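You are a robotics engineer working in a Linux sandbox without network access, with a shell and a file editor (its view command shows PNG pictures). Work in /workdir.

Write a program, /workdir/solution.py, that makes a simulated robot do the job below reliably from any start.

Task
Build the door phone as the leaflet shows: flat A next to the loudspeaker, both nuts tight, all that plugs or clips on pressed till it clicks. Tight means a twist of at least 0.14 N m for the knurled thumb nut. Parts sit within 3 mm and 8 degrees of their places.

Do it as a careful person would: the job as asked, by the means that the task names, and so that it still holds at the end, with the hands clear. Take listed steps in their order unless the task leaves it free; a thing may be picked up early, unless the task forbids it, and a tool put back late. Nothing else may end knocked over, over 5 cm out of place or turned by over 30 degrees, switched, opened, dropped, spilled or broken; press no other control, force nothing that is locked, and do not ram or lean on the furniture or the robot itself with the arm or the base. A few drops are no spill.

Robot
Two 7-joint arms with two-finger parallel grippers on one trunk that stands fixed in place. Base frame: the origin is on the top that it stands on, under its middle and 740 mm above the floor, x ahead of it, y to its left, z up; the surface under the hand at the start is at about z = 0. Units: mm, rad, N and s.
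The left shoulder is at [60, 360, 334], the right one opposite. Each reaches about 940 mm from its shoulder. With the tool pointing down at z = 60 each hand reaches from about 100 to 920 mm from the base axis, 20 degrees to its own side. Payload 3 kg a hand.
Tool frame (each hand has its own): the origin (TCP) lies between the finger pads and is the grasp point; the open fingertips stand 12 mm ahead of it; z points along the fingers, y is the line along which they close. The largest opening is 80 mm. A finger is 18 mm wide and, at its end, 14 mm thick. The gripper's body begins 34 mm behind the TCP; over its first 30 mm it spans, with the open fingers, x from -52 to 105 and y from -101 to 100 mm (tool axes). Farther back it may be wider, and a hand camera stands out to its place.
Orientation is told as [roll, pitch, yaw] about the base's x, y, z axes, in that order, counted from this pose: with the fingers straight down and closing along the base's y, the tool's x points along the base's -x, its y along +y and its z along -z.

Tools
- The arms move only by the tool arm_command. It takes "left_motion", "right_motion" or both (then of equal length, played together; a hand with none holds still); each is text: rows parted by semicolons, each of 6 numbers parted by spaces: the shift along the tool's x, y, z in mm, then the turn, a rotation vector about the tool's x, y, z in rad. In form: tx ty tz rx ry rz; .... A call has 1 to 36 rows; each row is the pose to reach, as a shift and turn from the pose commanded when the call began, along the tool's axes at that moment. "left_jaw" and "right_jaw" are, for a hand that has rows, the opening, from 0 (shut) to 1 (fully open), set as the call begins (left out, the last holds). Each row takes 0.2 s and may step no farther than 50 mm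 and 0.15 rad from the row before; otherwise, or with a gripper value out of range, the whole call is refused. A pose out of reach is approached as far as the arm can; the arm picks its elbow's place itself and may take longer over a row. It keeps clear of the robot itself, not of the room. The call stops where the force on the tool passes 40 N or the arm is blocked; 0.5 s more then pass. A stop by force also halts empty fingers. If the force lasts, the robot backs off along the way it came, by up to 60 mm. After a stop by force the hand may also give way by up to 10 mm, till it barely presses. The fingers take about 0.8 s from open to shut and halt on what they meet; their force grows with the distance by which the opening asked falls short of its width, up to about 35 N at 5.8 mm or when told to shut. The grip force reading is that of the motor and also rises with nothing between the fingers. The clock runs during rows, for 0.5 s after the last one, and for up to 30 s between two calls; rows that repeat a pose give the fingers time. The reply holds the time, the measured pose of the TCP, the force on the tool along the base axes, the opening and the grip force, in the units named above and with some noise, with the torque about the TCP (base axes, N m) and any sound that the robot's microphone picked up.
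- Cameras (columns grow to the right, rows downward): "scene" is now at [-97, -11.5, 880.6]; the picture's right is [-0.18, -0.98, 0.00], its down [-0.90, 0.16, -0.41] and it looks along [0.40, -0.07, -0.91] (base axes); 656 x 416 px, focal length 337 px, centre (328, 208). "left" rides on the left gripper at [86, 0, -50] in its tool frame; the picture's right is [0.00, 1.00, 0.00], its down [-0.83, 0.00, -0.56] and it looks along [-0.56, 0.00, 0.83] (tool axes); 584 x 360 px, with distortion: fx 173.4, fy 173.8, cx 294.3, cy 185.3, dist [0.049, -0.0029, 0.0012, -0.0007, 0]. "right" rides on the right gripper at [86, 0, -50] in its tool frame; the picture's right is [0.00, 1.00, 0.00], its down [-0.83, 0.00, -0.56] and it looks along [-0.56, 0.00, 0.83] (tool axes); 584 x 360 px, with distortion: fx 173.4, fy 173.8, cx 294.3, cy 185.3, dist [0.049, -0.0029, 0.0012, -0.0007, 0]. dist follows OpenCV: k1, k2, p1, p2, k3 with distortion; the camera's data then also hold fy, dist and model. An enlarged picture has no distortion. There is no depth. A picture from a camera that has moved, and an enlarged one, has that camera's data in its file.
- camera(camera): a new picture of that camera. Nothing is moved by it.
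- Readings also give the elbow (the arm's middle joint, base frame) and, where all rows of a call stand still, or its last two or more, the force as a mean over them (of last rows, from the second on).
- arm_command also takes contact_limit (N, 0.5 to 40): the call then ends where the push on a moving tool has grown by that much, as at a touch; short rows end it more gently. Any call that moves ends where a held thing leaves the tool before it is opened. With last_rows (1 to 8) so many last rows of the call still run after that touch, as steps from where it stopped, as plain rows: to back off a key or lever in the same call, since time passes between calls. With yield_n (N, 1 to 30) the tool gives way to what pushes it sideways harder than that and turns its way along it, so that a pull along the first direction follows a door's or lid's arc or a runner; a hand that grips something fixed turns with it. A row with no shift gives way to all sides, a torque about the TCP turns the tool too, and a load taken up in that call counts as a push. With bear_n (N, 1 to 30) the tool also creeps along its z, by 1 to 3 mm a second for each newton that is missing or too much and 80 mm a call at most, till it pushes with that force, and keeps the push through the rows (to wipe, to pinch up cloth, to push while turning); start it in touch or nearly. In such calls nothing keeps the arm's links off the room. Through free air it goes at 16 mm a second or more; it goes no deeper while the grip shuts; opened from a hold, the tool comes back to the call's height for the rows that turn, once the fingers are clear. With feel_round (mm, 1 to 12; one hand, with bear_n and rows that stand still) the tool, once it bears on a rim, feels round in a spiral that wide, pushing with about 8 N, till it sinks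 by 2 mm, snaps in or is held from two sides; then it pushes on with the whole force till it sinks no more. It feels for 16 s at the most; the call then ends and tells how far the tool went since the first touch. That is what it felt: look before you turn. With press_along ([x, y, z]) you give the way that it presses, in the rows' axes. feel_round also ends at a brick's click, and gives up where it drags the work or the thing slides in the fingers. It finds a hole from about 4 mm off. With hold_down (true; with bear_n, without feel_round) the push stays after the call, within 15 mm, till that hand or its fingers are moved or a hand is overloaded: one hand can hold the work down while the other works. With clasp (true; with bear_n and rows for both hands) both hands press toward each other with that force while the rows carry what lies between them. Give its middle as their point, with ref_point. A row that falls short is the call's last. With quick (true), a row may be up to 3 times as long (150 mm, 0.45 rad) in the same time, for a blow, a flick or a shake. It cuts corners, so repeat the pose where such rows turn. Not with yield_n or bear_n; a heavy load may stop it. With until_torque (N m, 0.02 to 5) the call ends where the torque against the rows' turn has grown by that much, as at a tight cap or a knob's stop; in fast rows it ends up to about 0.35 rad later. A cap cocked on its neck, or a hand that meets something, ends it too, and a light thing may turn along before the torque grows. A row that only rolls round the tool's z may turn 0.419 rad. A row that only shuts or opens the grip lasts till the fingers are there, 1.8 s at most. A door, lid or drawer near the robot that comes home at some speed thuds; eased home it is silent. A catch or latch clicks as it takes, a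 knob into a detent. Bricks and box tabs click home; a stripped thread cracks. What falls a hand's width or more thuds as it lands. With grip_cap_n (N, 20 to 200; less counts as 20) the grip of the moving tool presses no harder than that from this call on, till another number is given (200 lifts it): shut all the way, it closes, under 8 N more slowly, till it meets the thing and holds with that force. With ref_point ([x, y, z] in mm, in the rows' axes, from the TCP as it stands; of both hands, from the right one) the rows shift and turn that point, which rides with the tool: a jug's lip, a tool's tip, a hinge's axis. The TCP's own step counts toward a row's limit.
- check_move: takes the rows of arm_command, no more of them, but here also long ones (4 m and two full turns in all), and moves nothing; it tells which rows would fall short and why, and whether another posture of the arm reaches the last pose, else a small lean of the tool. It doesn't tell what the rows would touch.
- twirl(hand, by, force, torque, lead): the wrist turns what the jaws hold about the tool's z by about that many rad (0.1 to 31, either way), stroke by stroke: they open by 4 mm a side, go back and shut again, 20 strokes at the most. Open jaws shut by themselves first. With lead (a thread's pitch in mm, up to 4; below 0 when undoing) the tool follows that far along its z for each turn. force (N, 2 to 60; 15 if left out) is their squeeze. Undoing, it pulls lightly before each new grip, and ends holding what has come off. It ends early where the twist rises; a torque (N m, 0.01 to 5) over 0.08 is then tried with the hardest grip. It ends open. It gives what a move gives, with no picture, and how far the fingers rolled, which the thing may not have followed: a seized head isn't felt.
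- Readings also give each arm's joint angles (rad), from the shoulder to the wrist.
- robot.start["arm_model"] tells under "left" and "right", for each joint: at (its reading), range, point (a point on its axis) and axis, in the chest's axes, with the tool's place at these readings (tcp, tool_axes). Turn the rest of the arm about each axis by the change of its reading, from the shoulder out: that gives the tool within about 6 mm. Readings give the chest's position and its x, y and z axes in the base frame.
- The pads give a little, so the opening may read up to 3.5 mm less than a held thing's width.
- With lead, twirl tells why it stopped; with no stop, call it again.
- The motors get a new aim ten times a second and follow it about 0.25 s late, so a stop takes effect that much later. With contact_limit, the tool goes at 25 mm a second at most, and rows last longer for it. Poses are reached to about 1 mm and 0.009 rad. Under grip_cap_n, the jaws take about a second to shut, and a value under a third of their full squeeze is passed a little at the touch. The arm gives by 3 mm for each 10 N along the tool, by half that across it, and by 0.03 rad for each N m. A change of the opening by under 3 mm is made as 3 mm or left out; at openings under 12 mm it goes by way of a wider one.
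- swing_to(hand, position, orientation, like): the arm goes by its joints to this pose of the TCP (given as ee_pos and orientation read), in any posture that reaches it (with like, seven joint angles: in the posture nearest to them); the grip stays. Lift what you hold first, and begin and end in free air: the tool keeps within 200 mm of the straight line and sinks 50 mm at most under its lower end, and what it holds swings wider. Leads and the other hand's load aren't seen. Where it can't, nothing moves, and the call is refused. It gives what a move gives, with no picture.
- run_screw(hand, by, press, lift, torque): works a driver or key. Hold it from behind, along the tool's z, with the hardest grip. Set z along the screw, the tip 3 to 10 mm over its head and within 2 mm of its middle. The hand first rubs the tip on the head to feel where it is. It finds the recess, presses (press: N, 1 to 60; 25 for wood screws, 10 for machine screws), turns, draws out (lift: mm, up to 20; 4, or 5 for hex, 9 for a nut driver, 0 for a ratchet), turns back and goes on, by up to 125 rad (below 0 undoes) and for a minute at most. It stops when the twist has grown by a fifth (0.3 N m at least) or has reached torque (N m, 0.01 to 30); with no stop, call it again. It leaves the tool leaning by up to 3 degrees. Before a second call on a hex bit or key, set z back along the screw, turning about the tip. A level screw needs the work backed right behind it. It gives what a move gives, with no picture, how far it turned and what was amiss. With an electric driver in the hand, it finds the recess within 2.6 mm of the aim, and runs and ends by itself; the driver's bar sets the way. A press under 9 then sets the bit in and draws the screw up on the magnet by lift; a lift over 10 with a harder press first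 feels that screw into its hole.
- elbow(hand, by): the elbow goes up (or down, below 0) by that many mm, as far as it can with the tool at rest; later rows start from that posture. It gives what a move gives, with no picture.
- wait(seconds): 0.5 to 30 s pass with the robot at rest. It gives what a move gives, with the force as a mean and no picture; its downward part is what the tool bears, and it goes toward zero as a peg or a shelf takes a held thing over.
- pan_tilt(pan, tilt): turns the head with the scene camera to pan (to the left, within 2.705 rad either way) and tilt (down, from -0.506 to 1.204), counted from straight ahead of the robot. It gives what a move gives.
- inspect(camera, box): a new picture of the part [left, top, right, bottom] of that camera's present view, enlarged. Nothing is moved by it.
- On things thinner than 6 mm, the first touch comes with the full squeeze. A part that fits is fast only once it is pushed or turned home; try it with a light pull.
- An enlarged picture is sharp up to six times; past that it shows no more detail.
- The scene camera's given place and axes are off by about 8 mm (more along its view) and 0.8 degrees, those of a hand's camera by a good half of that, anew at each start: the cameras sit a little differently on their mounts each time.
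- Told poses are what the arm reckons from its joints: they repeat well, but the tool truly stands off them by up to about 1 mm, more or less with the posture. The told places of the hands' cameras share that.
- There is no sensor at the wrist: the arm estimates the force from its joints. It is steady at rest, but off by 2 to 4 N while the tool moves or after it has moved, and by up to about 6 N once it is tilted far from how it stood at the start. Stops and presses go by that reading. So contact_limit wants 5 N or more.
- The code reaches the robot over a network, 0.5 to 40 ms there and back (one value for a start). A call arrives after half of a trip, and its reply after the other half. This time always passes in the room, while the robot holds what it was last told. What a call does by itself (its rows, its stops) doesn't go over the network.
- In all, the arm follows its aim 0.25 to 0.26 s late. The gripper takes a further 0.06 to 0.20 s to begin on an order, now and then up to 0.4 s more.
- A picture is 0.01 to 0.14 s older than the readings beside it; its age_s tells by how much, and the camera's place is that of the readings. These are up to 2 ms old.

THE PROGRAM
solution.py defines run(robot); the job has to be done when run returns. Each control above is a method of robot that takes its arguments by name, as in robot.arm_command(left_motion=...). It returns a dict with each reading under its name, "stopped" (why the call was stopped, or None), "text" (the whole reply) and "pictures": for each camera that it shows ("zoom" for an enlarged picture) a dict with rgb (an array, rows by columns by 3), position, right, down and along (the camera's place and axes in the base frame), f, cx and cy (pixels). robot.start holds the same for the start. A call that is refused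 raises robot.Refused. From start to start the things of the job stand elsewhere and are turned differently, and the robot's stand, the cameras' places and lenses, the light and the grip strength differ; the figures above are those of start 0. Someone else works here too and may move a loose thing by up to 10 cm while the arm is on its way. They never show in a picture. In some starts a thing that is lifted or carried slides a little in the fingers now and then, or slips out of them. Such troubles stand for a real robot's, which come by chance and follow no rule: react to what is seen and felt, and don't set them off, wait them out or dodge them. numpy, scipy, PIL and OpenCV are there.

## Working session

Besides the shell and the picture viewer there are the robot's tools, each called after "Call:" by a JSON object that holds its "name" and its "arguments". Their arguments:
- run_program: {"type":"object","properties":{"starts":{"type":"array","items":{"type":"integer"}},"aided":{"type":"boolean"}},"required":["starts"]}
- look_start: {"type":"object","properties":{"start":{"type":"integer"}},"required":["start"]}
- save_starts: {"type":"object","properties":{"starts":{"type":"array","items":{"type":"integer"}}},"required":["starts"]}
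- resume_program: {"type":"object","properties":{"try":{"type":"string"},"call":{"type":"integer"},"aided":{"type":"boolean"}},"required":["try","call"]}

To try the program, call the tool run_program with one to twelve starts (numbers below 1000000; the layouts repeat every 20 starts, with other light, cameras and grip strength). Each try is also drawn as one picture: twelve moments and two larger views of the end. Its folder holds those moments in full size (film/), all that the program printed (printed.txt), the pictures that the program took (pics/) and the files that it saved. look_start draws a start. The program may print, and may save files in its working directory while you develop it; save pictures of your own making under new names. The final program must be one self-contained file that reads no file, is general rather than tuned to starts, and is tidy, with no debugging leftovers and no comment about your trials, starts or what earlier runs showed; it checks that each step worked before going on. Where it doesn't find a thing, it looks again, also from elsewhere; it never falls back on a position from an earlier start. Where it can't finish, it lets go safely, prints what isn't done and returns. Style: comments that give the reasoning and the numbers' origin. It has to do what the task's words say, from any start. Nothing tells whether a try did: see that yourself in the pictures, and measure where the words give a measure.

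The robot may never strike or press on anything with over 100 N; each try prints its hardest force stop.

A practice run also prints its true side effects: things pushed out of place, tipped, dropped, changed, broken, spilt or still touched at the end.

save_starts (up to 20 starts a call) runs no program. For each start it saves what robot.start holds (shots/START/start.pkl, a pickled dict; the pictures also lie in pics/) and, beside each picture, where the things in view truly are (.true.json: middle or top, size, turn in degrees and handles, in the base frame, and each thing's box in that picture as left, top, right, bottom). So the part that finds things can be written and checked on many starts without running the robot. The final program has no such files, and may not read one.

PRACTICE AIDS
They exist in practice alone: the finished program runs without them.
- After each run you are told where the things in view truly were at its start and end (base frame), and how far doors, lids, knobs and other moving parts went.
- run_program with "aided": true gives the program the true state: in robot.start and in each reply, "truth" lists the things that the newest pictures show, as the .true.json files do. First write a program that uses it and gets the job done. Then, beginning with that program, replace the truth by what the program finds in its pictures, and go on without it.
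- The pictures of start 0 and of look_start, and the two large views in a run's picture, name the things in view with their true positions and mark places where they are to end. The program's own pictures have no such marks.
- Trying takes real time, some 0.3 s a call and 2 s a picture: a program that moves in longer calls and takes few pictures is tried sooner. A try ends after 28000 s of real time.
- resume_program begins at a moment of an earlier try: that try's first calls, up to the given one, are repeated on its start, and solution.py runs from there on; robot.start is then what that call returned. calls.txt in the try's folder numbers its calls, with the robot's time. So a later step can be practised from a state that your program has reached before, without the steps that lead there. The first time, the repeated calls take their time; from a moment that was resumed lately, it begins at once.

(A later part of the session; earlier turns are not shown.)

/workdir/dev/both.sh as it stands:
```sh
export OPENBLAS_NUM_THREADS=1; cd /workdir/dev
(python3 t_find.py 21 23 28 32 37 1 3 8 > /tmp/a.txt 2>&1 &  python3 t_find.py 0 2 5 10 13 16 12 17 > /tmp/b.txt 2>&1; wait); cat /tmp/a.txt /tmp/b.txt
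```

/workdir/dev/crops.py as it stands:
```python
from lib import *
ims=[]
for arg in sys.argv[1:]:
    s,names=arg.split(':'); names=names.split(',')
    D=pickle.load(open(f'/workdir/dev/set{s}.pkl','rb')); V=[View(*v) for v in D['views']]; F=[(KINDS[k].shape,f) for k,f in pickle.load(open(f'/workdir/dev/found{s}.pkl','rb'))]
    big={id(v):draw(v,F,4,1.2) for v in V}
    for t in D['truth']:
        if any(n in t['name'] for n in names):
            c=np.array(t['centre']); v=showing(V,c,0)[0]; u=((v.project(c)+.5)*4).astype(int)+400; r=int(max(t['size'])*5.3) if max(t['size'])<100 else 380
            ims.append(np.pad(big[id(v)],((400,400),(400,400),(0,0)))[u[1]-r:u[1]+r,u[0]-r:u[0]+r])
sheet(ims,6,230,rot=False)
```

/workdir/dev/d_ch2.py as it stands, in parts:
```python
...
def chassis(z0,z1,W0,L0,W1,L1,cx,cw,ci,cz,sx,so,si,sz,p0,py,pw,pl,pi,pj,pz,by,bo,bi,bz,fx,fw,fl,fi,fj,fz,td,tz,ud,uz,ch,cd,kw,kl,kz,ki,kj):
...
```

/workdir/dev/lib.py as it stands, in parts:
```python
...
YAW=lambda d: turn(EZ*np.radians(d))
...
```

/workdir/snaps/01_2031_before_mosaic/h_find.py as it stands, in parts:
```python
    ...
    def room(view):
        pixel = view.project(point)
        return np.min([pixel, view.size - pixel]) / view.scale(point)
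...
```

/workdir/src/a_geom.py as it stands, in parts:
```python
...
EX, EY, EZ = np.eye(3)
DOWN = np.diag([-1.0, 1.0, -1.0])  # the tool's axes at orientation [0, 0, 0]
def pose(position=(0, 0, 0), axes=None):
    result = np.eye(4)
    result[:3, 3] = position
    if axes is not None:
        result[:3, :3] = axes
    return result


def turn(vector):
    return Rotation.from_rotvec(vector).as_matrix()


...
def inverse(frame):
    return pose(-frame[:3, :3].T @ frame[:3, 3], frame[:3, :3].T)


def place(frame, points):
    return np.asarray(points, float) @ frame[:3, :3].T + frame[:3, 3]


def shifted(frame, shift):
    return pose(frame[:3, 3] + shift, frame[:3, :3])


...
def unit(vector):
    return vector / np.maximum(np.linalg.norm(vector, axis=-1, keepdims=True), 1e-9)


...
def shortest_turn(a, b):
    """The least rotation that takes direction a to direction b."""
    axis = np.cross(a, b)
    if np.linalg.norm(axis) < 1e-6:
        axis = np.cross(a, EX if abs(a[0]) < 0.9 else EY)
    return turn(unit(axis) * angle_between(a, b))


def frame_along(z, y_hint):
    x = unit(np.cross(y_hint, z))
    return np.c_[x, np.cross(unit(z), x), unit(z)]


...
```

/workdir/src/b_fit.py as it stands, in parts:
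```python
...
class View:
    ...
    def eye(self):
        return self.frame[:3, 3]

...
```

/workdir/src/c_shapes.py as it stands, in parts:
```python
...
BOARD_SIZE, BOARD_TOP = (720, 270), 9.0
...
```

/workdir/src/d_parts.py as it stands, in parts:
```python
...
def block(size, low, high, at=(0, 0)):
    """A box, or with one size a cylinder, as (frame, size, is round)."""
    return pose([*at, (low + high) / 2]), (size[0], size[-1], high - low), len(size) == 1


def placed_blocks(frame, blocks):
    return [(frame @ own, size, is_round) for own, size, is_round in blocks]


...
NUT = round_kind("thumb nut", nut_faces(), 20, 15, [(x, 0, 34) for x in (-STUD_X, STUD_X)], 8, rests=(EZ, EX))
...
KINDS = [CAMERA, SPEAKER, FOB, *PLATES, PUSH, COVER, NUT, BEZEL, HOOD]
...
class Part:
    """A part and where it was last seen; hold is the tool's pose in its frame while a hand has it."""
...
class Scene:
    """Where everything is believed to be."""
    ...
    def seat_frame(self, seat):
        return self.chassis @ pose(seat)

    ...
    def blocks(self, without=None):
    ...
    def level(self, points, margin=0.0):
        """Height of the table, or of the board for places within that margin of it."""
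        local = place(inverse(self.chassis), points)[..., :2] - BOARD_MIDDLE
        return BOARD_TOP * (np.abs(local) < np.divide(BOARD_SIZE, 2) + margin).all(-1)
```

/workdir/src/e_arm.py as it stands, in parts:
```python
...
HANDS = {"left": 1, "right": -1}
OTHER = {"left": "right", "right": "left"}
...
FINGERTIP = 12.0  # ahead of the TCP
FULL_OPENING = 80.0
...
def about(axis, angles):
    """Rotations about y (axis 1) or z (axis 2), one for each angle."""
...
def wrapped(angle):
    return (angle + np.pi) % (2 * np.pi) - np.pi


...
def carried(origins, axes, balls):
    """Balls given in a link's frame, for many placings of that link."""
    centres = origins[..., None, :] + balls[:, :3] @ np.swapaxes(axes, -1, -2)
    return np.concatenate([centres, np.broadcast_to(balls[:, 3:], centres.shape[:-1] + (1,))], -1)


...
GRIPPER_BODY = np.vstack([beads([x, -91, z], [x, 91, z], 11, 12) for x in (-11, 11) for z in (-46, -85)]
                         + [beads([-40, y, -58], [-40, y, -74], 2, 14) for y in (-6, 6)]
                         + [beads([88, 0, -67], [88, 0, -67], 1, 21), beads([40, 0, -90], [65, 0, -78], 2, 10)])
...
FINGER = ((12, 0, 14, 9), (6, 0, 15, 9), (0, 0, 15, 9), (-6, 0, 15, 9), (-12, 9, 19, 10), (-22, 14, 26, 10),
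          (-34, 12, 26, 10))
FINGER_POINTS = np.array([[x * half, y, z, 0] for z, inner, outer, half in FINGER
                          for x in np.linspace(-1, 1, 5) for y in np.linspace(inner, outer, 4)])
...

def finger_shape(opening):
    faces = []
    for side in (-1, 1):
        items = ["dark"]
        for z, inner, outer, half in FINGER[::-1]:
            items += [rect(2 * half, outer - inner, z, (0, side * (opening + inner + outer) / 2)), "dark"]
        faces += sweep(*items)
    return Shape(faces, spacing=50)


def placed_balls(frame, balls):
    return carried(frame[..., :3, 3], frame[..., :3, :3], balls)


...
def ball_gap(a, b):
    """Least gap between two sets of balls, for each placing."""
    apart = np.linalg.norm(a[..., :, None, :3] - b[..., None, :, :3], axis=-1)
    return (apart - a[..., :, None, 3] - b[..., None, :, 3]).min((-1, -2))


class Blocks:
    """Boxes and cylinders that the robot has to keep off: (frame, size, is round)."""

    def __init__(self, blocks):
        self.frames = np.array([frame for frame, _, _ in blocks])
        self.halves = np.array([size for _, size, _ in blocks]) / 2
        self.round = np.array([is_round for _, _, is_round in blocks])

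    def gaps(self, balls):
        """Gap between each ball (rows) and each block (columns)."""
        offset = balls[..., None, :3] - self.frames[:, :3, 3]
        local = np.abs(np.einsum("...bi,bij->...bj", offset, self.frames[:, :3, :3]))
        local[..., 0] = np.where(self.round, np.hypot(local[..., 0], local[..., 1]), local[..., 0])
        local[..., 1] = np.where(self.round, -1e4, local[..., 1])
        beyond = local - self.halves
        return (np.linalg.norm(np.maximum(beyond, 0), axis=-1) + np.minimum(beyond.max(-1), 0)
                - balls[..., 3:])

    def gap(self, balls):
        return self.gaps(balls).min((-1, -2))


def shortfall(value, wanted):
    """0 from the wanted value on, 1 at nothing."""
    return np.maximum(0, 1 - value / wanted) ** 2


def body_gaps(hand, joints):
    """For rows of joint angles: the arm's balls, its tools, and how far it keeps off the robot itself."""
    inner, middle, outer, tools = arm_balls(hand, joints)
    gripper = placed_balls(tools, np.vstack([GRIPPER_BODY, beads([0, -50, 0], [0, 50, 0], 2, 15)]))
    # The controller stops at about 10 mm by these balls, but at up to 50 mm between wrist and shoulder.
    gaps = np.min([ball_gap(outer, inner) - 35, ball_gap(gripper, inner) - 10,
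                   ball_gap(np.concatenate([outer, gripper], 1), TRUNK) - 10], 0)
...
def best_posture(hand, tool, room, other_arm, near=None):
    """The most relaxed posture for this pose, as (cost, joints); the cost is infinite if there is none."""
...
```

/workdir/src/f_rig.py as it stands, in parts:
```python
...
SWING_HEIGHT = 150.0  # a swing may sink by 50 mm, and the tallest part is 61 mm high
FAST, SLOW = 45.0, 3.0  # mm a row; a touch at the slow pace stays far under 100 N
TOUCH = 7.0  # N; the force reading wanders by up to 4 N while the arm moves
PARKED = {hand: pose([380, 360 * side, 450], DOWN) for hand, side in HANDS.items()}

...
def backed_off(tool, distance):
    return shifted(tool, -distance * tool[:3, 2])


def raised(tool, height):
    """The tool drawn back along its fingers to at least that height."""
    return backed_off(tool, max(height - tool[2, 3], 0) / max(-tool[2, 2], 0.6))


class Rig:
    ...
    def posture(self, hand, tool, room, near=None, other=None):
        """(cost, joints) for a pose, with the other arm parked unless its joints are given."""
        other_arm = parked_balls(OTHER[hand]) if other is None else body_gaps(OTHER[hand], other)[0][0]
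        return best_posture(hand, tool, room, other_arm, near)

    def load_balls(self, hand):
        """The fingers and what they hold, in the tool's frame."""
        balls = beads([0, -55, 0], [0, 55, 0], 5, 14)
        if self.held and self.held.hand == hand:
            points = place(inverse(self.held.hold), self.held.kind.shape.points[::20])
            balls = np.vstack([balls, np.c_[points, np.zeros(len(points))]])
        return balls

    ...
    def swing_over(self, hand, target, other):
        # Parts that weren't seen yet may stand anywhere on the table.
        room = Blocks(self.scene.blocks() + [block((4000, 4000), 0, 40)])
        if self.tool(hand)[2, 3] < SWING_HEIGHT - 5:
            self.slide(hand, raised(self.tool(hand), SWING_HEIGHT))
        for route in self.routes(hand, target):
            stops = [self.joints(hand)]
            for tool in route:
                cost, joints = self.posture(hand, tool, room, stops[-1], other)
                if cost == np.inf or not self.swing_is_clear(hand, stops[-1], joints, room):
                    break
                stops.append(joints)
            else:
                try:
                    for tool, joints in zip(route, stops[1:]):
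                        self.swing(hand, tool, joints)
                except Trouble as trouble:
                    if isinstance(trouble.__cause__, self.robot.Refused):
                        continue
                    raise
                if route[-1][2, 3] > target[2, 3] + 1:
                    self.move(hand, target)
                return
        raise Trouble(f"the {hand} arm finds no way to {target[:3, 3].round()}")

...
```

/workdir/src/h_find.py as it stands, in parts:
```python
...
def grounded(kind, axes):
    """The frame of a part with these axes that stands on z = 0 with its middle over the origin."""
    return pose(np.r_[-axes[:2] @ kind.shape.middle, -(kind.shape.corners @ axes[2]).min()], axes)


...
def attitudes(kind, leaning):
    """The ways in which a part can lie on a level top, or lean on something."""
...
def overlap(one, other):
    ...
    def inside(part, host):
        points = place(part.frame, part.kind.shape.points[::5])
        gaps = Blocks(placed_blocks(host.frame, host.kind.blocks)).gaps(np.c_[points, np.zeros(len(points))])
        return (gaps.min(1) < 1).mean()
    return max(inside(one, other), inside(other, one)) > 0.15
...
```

```bash
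cd /workdir && dev/snap.sh finder
python3 - <<'E'
p='/workdir/src/e_arm.py'; s=open(p).read()
a=s.index("FINGER_POINTS = "); b=s.index("def finger_shape")
s=s[:a]+'''# Points 3 mm apart on the finger's end, and round each section farther back.
FINGER_POINTS = np.array([[x * half, inner + y * (outer - inner), z, 0] for z, inner, outer, half in FINGER
                          for x in np.linspace(-1, 1, 7 if z == FINGERTIP else 4)
                          for y in np.linspace(0, 1, 6 if z == FINGERTIP else 4)
                          if z == FINGERTIP or abs(x) == 1 or y in (0, 1)])


def finger_balls(opening):
    one = FINGER_POINTS + np.multiply.outer(opening, [[0, 0.5, 0, 0]])
    return np.concatenate([one, one * [1, -1, 1, 1]], -2)


def finger_blocks(opening):
    return [block((2 * half, outer - inner), low, high, (0, side * (opening + inner + outer) / 2))
            for side in (-1, 1) for low, high, inner, outer, half in ((-6, 12, 0, 15, 9), (-34, -6, 4, 26, 10))]


'''+s[b:]
s=s.replace('''    centres = origins[..., None, :] + balls[:, :3] @ np.swapaxes(axes, -1, -2)
    return np.concatenate([centres, np.broadcast_to(balls[:, 3:], centres.shape[:-1] + (1,))], -1)''','''    centres = origins[..., None, :] + balls[..., :3] @ np.swapaxes(axes, -1, -2)
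    return np.concatenate([centres, np.broadcast_to(balls[..., 3:], centres.shape[:-1] + (1,))], -1)''')
a=s.index("class Blocks"); b=s.index("def shortfall")
s=s[:a]+'''class Blocks:
    """Boxes and cylinders that the robot has to keep off: (frame, size, is round)."""

    def __init__(self, blocks):
        self.blocks = [(inverse(frame), np.divide(size, 2), is_round) for frame, size, is_round in blocks]

    @staticmethod
    def distance(points, back, half, is_round):
        x, y, z = np.abs(back[:3, :3] @ points.T + back[:3, 3:])
        beyond = np.array([np.hypot(x, y) - half[0], z - half[2]] if is_round else [x - half[0], y - half[1], z - half[2]])
        return np.sqrt((np.maximum(beyond, 0) ** 2).sum(0)) + np.minimum(beyond.max(0), 0)

    def gaps(self, balls, enough=60.0):
        """Each ball's gap to the nearest block; wider gaps than are enough aren't told apart."""
        points = balls[..., :3].reshape(-1, 3)
        low, high = points.min(0), points.max(0)
        middle, span = (low + high) / 2, (high - low) / 2
        reach = enough + balls[..., 3].max()
        least = np.full(len(points), reach)
        for back, half, is_round in self.blocks:
            if (np.abs(place(back, middle)) - np.abs(back[:3, :3]) @ span - half < reach).all():
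                least = np.minimum(least, self.distance(points, back, half, is_round))
        return least.reshape(balls.shape[:-1]) - balls[..., 3]

    def gap(self, balls, enough=60.0):
        return self.gaps(balls, enough).min(-1)


def as_balls(points):
    return np.c_[points, np.zeros(len(points))]


'''+s[b:]
open(p,'w').write(s)
p='/workdir/src/h_find.py'; s=open(p).read()
s=s.replace('''        points = place(part.frame, part.kind.shape.points[::5])
        gaps = Blocks(placed_blocks(host.frame, host.kind.blocks)).gaps(np.c_[points, np.zeros(len(points))])
        return (gaps.min(1) < 1).mean()''','''        points = as_balls(place(part.frame, part.kind.shape.points[::5]))
        return (Blocks(placed_blocks(host.frame, host.kind.blocks)).gaps(points) < 1).mean()''')
open(p,'w').write(s)
p='/workdir/src/f_rig.py'; s=open(p).read()
s=s.replace("pose([380, 360 * side, 450], DOWN)","pose([360, 400 * side, 600], DOWN)")
s=s.replace('''            points = place(inverse(self.held.hold), self.held.kind.shape.points[::20])
            balls = np.vstack([balls, np.c_[points, np.zeros(len(points))]])''','''            balls = np.vstack([balls, as_balls(place(inverse(self.held.hold), self.held.kind.shape.points[::20]))])''')
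s=s.replace('''                cost, joints = self.posture(hand, tool, room, stops[-1], other)
''','''                cost, joints = self.posture(hand, tool, room, None if tool is route[-1] else stops[-1], other)
''')
open(p,'w').write(s)
E
cat > src/i_plan.py <<'E'


# ---------------------------------------------------------------------------
# Planning: how to take a part so that it can go where it belongs
# ---------------------------------------------------------------------------

SPINS = np.array([pose(axes=axes) for axes in about(2, np.arange(24) * np.pi / 12)])
STEEPEST = np.radians(50)  # lean of the hand; beyond it the gripper's body comes down on the table
LEAST_GAP = 1.2  # mm; the arm and the pictures are good to about 1 mm together
LET_GO = 4.0  # mm by which the jaws open to let go; smaller changes aren't made exactly
NO_WAY = np.inf, None


@functools.lru_cache(maxsize=None)
def holds(kind):
    """The ways to hold a part, as arrays: the tool in the part's frame, the width, and how poor the hold is.

    A round part's holds may be spun about its axis; they are listed once.
    """
    tools, widths, costs = [], [], []
    sides, depths = np.array(list(itertools.product((0, -3, 3, -6, 6, -8, 8, -10, 10, -11.5, 11.5),
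                                                    (6, 7, 8, 8.5, 9.5, 11, 12.5, 14.5, 17, 24)))).T
    for number, ((frame, size, is_round), axis) in enumerate(kind.grips):
        half, by_wall = np.divide(size, 2), is_round and axis == 1
        # A round wall needs 3.5 mm of pad on either side of the line that it touches.
        half[0] = 3.5 if by_wall else half[0]
        face = np.array(list(itertools.product(*([0] if k == axis else np.arange(0.25 - extent, extent, 0.5)
                                                 for k, extent in enumerate(half)))))
        if is_round and not by_wall:
            face = face[np.hypot(face[:, 0], face[:, 1]) < half[0]]
        for closing in np.eye(3)[axis] * ([[1]] if by_wall and not kind.symmetry else [[1], [-1]]):
            for angle in np.arange(1 if is_round and not by_wall else 24) * np.pi / 12:
                axes = frame_along(turn(closing * angle) @ np.eye(3)[axis - 1], closing)
                x, _, z = (face @ axes).T
                tips = z.min() + depths
                touched = (np.abs(x - sides[:, None]) < 9) & (z < tips[:, None]) & (z > tips[:, None] - 18)
                area = touched.sum(1) / 4
                centres = touched @ face / np.maximum(4 * area, 1)[:, None]
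                for k in np.flatnonzero((area >= 40) & ((np.abs(centres[:, 0]) < 0.3) | (not by_wall))):
                    tools.append(frame @ pose(axes @ [sides[k], 0, tips[k] - FINGERTIP], axes))
                    widths.append(size[axis])
                    costs.append(3 * shortfall(area[k], 100 if by_wall else 160) + 0.04 * abs(sides[k]) + 0.15 * number)
    tools, widths, costs = np.array(tools), np.array(widths, float), np.array(costs)
    # The fingers may touch nothing of the part but the faces that they take.
    own, deeper = Blocks(kind.blocks), tools @ pose(EZ)
    free = ((own.gap(placed_balls(deeper, finger_balls(widths + 1)), 2) > 0.4)
            & (own.gap(placed_balls(deeper, GRIPPER_BODY), 2) > 1))
    return tools[free], widths[free], costs[free]


def lean(tools):
    return np.arccos(np.clip(-tools[..., 2, 2], -1, 1))


def spins(kind):
    return SPINS if kind.symmetry == 0 else SPINS[:1]


def spun_toward(kind, frame, direction):
    """A round part's frame, spun so that its x comes nearest to that direction."""
    x, y, _ = direction @ frame[:3, :3]
    return frame @ pose(axes=about(2, np.arctan2(y, x))) if kind.symmetry == 0 else frame


def cheapest(costs, finish, patience=400):
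    """The best (total, result) of finish(k) -> (more cost, result), tried in the order of the costs."""
    best = NO_WAY
    for k in np.argsort(costs)[:patience]:
        if costs[k] >= best[0] - 0.1:
            break
        more, result = finish(k)
        best = min(best, (costs[k] + more, result), key=lambda option: option[0])
    return best


def remembered(method):
    """Keeps a planner's answers, for poses that agree to a few millimetres and degrees."""
    @functools.wraps(method)
    def lookup(self, *arguments):
        key = (method, *(tuple(np.round(a[:3] * [9, 9, 9, 0.07] + 0.13).ravel()) if isinstance(a, np.ndarray) else a
                         for a in arguments))
        if key not in self.answers:
            self.answers[key] = method(self, *arguments)
        return self.answers[key]
    return lookup


@dataclass
class Pick:
    """Where a hand goes to take a part: tool and hold are in the part's frame, before and after the jaws shut."""

    hand: str
    tool: np.ndarray
    hold: np.ndarray
    width: float
    opening: float


class Planner:
    """Weighs the ways to get one part to one seat. A cost of 1 is a noticeable drawback."""

    def __init__(self, rig, part, seat):
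        self.rig, self.scene, self.part, self.kind, self.seat = rig, rig.scene, part, part.kind, seat
        self.room = Blocks(self.scene.blocks(without=part))
        self.answers = {}

    @remembered
    def reach(self, hand, tool):
        """The cost of swinging to above a pose and coming down to it."""
        above, joints = self.rig.posture(hand, raised(tool, SWING_HEIGHT), self.room)
        if above == np.inf:
            return above
        below, lower = self.rig.posture(hand, tool, self.room, joints)
        return 0.3 * above + 0.7 * below if below < np.inf and abs(lower[6] - joints[6]) < 1.2 else np.inf

    def crowding(self, tools, openings):
        """The cost of how near the gripper comes to things, for many poses at once."""
        gaps = self.room.gap(placed_balls(tools, GRIPPER_BODY), 10) - 2
        for opening in openings:
            near = gaps >= LEAST_GAP
            if near.any():
                fingers = finger_balls(np.broadcast_to(opening, len(tools))[near])
                gaps[near] = np.minimum(gaps[near], self.room.gap(placed_balls(tools[near], fingers), 5))
        return np.where(gaps >= LEAST_GAP, 1.5 * shortfall(gaps, 4.5), np.inf)

    def placing(self, hand, hold, width, frames, costs=0.0):
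        """(cost, frame) of the best of these frames to put the part in."""
        tools = frames @ hold
        costs = costs + np.where(lean(tools) < STEEPEST, 3 * lean(tools) ** 2, np.inf)
        upright = np.isfinite(costs)
        if upright.any():
            costs[upright] += self.crowding(tools[upright], (width, width + LET_GO))
        return cheapest(costs, lambda k: (self.reach(hand, tools[k]), frames[k]), 60)

    def seating(self, hand, hold, width):
        # A nut is turned about the tool's own axis.
        if self.kind is NUT and (lean(hold) > 0.06 or np.hypot(*hold[:2, 3]) > 1.5):
            return NO_WAY
        return self.placing(hand, hold, width, self.scene.seat_frame(self.seat) @ spins(self.kind))

    @functools.cached_property
    def free_places(self):
        """Frames in which the part lies flat on the board, and costs for little room and odd attitudes."""
        frames, costs = [], []
        loose = Blocks([b for b in self.scene.blocks(without=self.part)[1:] if b[1][:2] != BOARD_SIZE])
        for (number, up), yaw in itertools.product(enumerate(self.kind.rests), np.arange(8) * np.pi / 4):
            flat = grounded(self.kind, turn(EZ * yaw) @ shortest_turn(up, EZ))
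            for x, y in itertools.product(np.arange(-300, 301, 30), (-62, 30, 70, 100, 130)):
                frames.append(self.scene.chassis @ shifted(flat, [x, y, 0]))
                costs.append(3 * (number > 0) + 0.4 * abs(wrapped(yaw)) + abs(x) / 400)
        frames, corners = np.array(frames), as_balls(self.kind.shape.points[::len(self.kind.shape.points) // 40])
        outlines = placed_balls(frames, corners)
        gaps = loose.gap(outlines)
        gaps[~self.scene.level(outlines[..., :3]).all(1) | (gaps < 6)] = -np.inf
        # Where it lies now it has just proved awkward.
        stays = np.linalg.norm(frames[:, :2, 3] - self.part.frame[:2, 3], axis=1) < 40
        costs = costs + 3 * shortfall(gaps, 45) + stays
        best = np.argsort(costs)[:300]
        return frames[best], costs[best]

    def setting_down(self, hand, hold, width):
        return self.placing(hand, hold, width, *self.free_places)

    @functools.lru_cache(maxsize=2)
    def seatable(self, hand):
        """Straight holds that this hand can seat the part with: tools, widths and costs."""
        tools, widths, costs = holds(self.kind)
        straight = np.flatnonzero((lean(tools) < 0.1) & (np.abs(tools[:, :2, 3]).max(1) < 1))
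        costs = np.array([costs[k] + self.seating(hand, tools[k], widths[k])[0] for k in straight])
        good, turns = straight[np.isfinite(costs)], spins(self.kind)[::3]
        return ((turns[:, None] @ tools[good]).reshape(-1, 4, 4), np.tile(widths[good], len(turns)),
                np.tile(costs[np.isfinite(costs)], len(turns)))

    @remembered
    def meeting(self, giver, offset):
        """(cost, the giver's pose) for a hand-over; offset is the taker's pose in the giver's frame."""
        # Both hands come from above and from their own sides, as far as the angle between them lets them.
        apart = unit(EZ - offset[:3, 2])
        below = unit(EZ + offset[:3, 2] + 0.01 * unit(np.cross(apart, EX + 0.3 * EY)))
        own, across = frame_along(below, apart), frame_along(-EZ, -HANDS[giver] * EY)
        options = [(0.8 * np.abs(turns).sum() + z / 200, pose(place(self.scene.chassis, [x, 30, z]),
                    turn(EZ * turns[0]) @ turn(EY * turns[1]) @ turn(EX * turns[2]) @ across @ own.T))
                   for turns in itertools.product((0, -0.5, 0.5), (0, -0.5, 0.5, -1.2, 1.2), (0, -0.3, 0.3))
                   for x in (-90, 0, 90) for z in (150, 240)]
        return cheapest(np.array([cost for cost, _ in options]),
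                        lambda k: (self.pair_cost(giver, options[k][1], options[k][1] @ offset), options[k][1]), 150)

    def pair_cost(self, giver, giving, taking):
        tools = np.array([giving, backed_off(giving, STANDOFF), taking, backed_off(taking, STANDOFF)])
        if self.room.gap(placed_balls(tools, GRIPPER_BODY)).min() < 30:
            return np.inf
        first, joints = self.rig.posture(giver, giving, self.room)
        if first == np.inf:
            return first
        # The grippers are checked against each other more finely; here only the arm behind the giver counts.
        arm = body_gaps(giver, joints)[0][0][:-len(GRIPPER_BODY) - 2]
        return first + max(best_posture(OTHER[giver], tool, self.room, arm)[0] for tool in tools[2:])

    def handing(self, giver, hold, width):
        """(cost, (the giver's pose, the taker's pick)) for passing the part to the other hand."""
        taker = OTHER[giver]
        tools, widths, costs = self.seatable(taker)
        if not len(tools):
            return NO_WAY
        offsets = inverse(hold) @ tools
        gripper = np.concatenate([finger_balls(widths + 10), finger_balls(widths)], 1)
        fingers = Blocks(finger_blocks(width) + finger_blocks(width + 2 * LET_GO))
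        gaps = np.minimum(fingers.gap(placed_balls(offsets, gripper), 6), fingers.gap(placed_balls(offsets, GRIPPER_BODY)) - 8)
        if gaps.max() < 2:
            return NO_WAY
        bodies = [ball_gap(placed_balls(offsets, balls), GRIPPER_BODY) for balls in (GRIPPER_BODY, gripper[:, ::12])]
        gaps = np.minimum(gaps, np.min(bodies, 0) - 8)

        def meet(k):
            cost, giving = self.meeting(giver, offsets[k])
            return cost, (giving, Pick(taker, tools[k], tools[k], widths[k], widths[k] + 10))
        return cheapest(costs + np.where(gaps >= 2, 2 * shortfall(gaps, 5), np.inf), meet, 12)

    def picks(self):
        """Every way to take the part where it lies, without the arm's reach: costs and (tool, hold, width, opening)."""
        kind, frame = self.kind, self.part.frame
        tools, widths, costs = holds(kind)
        # Spun so that a round part that lies has holds that close level.
        spun = inverse(frame) @ spun_toward(kind, frame, EZ if abs(frame[2, 2]) < 0.99 else self.scene.chassis[:3, 0])
        turned = spun @ spins(kind)[:, None] @ tools
        spin, index = np.nonzero(lean(frame @ turned) < STEEPEST)
        turned, widths = turned[spin, index], widths[index]
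        costs = costs[index] + 2 * lean(frame @ turned) ** 2
        all_costs, options = [], []
        # The jaws square a part that they meet 5 degrees askew, which may gain room beside the leaflet.
        for roll, spare, drawback in ((0, 12, 0), (0, 7, 0.3), (0, 4.5, 0.9), (-0.09, 9, 1), (0.09, 9, 1)):
            rolled, openings = turned @ pose(axes=turn(EX * roll)), np.minimum(widths + spare, FULL_OPENING)
            for batch in np.array_split(np.arange(len(turned)), len(turned) // 400 + 1):
                if len(batch):
                    crowding = self.crowding(frame @ rolled[batch], (openings[batch], widths[batch]))
                    for k, cost in zip(batch[np.isfinite(crowding)], crowding[np.isfinite(crowding)]):
                        all_costs.append(costs[k] + cost + drawback)
                        options.append((rolled[k], turned[k], widths[k], openings[k], index[k]))
        return np.array(all_costs), options

    def pick(self, only_to_move=False):
        """The best pick: one that can be seated at once, else one to hand over, else one to put it elsewhere."""
        costs, options = self.picks()
        if not options:
            return None
        tools = self.part.frame @ np.array([option[0] for option in options])
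        # A hand that is there already saves a swing, the more so if it needn't turn.
        near = {hand: np.linalg.norm(self.rig.tool(hand)[:3, 3] - self.part.middle) < 220 for hand in HANDS}
        turns = {hand: np.linalg.norm(tools[:, :3, :3] - self.rig.tool(hand)[:3, :3], axis=(1, 2)) for hand in HANDS}
        costs = np.concatenate([costs + (0.15 * turns[hand] if near[hand] else 0.6) for hand in HANDS])
        best = NO_WAY
        for extra, next_step in ((0, self.seating), (1, self.handing), (6, self.setting_down))[2 * only_to_move:]:
            known = {}

            def finish(k):
                hand, (tool, hold, width, opening, index) = list(HANDS)[k // len(options)], options[k % len(options)]
                if next_step == self.seating and lean(hold) > STEEPEST:
                    return NO_WAY
                cost = self.reach(hand, tools[k % len(options)])
                if cost < np.inf and (hand, index) not in known:
                    known[hand, index] = next_step(hand, hold, width)[0]
                return cost + known.get((hand, index), np.inf), Pick(hand, tool, hold, width, opening)
            if best[0] > extra + 3:
                best = min(best, cheapest(costs + extra, finish, len(costs)), key=lambda option: option[0])
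                self.why = getattr(self, "why", []) + [round(float(best[0]), 2)]
        return best[1]
E
sed -i 's/^FAST, SLOW = /STANDOFF = 45.0  # from where a hand takes its last look before it grips\nFAST, SLOW = /' src/f_rig.py
cat > dev/t_plan.py <<'E'
from lib import *
class FakeRig(Rig):
    def __init__(self,scene): self.scene=scene
    def tool(self,h): return PARKED[h]
for s in sys.argv[1:]:
    D=pickle.load(open(f'/workdir/dev/set{s}.pkl','rb')); sc=Scene(); sc.chassis,sc.leaflet=D['chassis'],D['leaflet']
    if int(s)>20: sc.leaflet=[pose([t['centre'][0]-99,t['centre'][1],0],YAW(t['yaw'])) for t in D['truth'] if 'leaflet' in t['name']][0]
    sc.loose=[Part(KINDS[k],f) for k,f in pickle.load(open(f'/workdir/dev/found{s}.pkl','rb'))]; rig=FakeRig(sc); o=[]
    for kind in KINDS:
        for seat in kind.seats:
            c=[p for p in sc.loose if p.kind is kind]
            if c:
                p=c[0]; t=time.time(); P=Planner(rig,p,seat); k=P.pick(); dt=time.time()-t
                o.append('%s%s %.0fs %s'%(kind.name.split()[-1][:4],P.why if hasattr(P,'why') else '',dt,'NONE' if k is None else '%s w%d+%d l%d/%d'%(k.hand[0],k.width,k.opening-k.width,np.degrees(lean(p.frame@k.tool)),np.degrees(lean(k.hold)))))
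                sc.loose.remove(p)
            sc.seated+=((kind,seat),)
    print(s,' | '.join(o),flush=True)
E
cd dev; export OPENBLAS_NUM_THREADS=1; python3 -c "
from lib import *
for k in KINDS:
    t=time.time(); h=holds(k); print(k.name,len(h[0]),'%.1f'%(time.time()-t),h[2].min())
"; timeout 550 python3 t_plan.py 0
```

```text
/workdir/snaps/01_2105_finder
camera module 8538 0.7 0.0
loudspeaker 1160 0.1 0.0
fob reader 12666 0.6 0.0
name plate A 13076 0.6 0.0
name plate B 13076 0.7 0.0
name plate C 13076 0.6 0.0
bell push 1192 0.1 0.0
cover 1476 0.2 0.0
thumb nut 1144 0.0 0.0
lens bezel 1056 0.0 0.07680000000000003
rain hood 5950 0.7 0.0
0 modu[1.53] 2s r w30+12 l0/0 | loud[1.91] 3s r w36+12 l0/0 | read[2.79] 4s r w40+12 l15/14 | A[1.04] 2s l w26+12 l15/14 | B[3.17] 4s l w26+9 l15/15 | C[0.6] 1s l w26+12 l0/0 | push[inf, inf, 13.8] 2s r w26+12 l45/90 | push[inf, inf, 8.3] 9s l w26+12 l0/90 | push[inf, inf, 9.83] 13s l w26+4 l15/90 | cove[1.55] 0s l w58+12 l0/0 | nut[1.55] 3s l w20+12 l0/0 | nut[0.84] 1s l w20+12 l0/0 | beze[3.35] 3s r w26+12 l14/14 | hood[0.6] 1s r w65+12 l0/0
```

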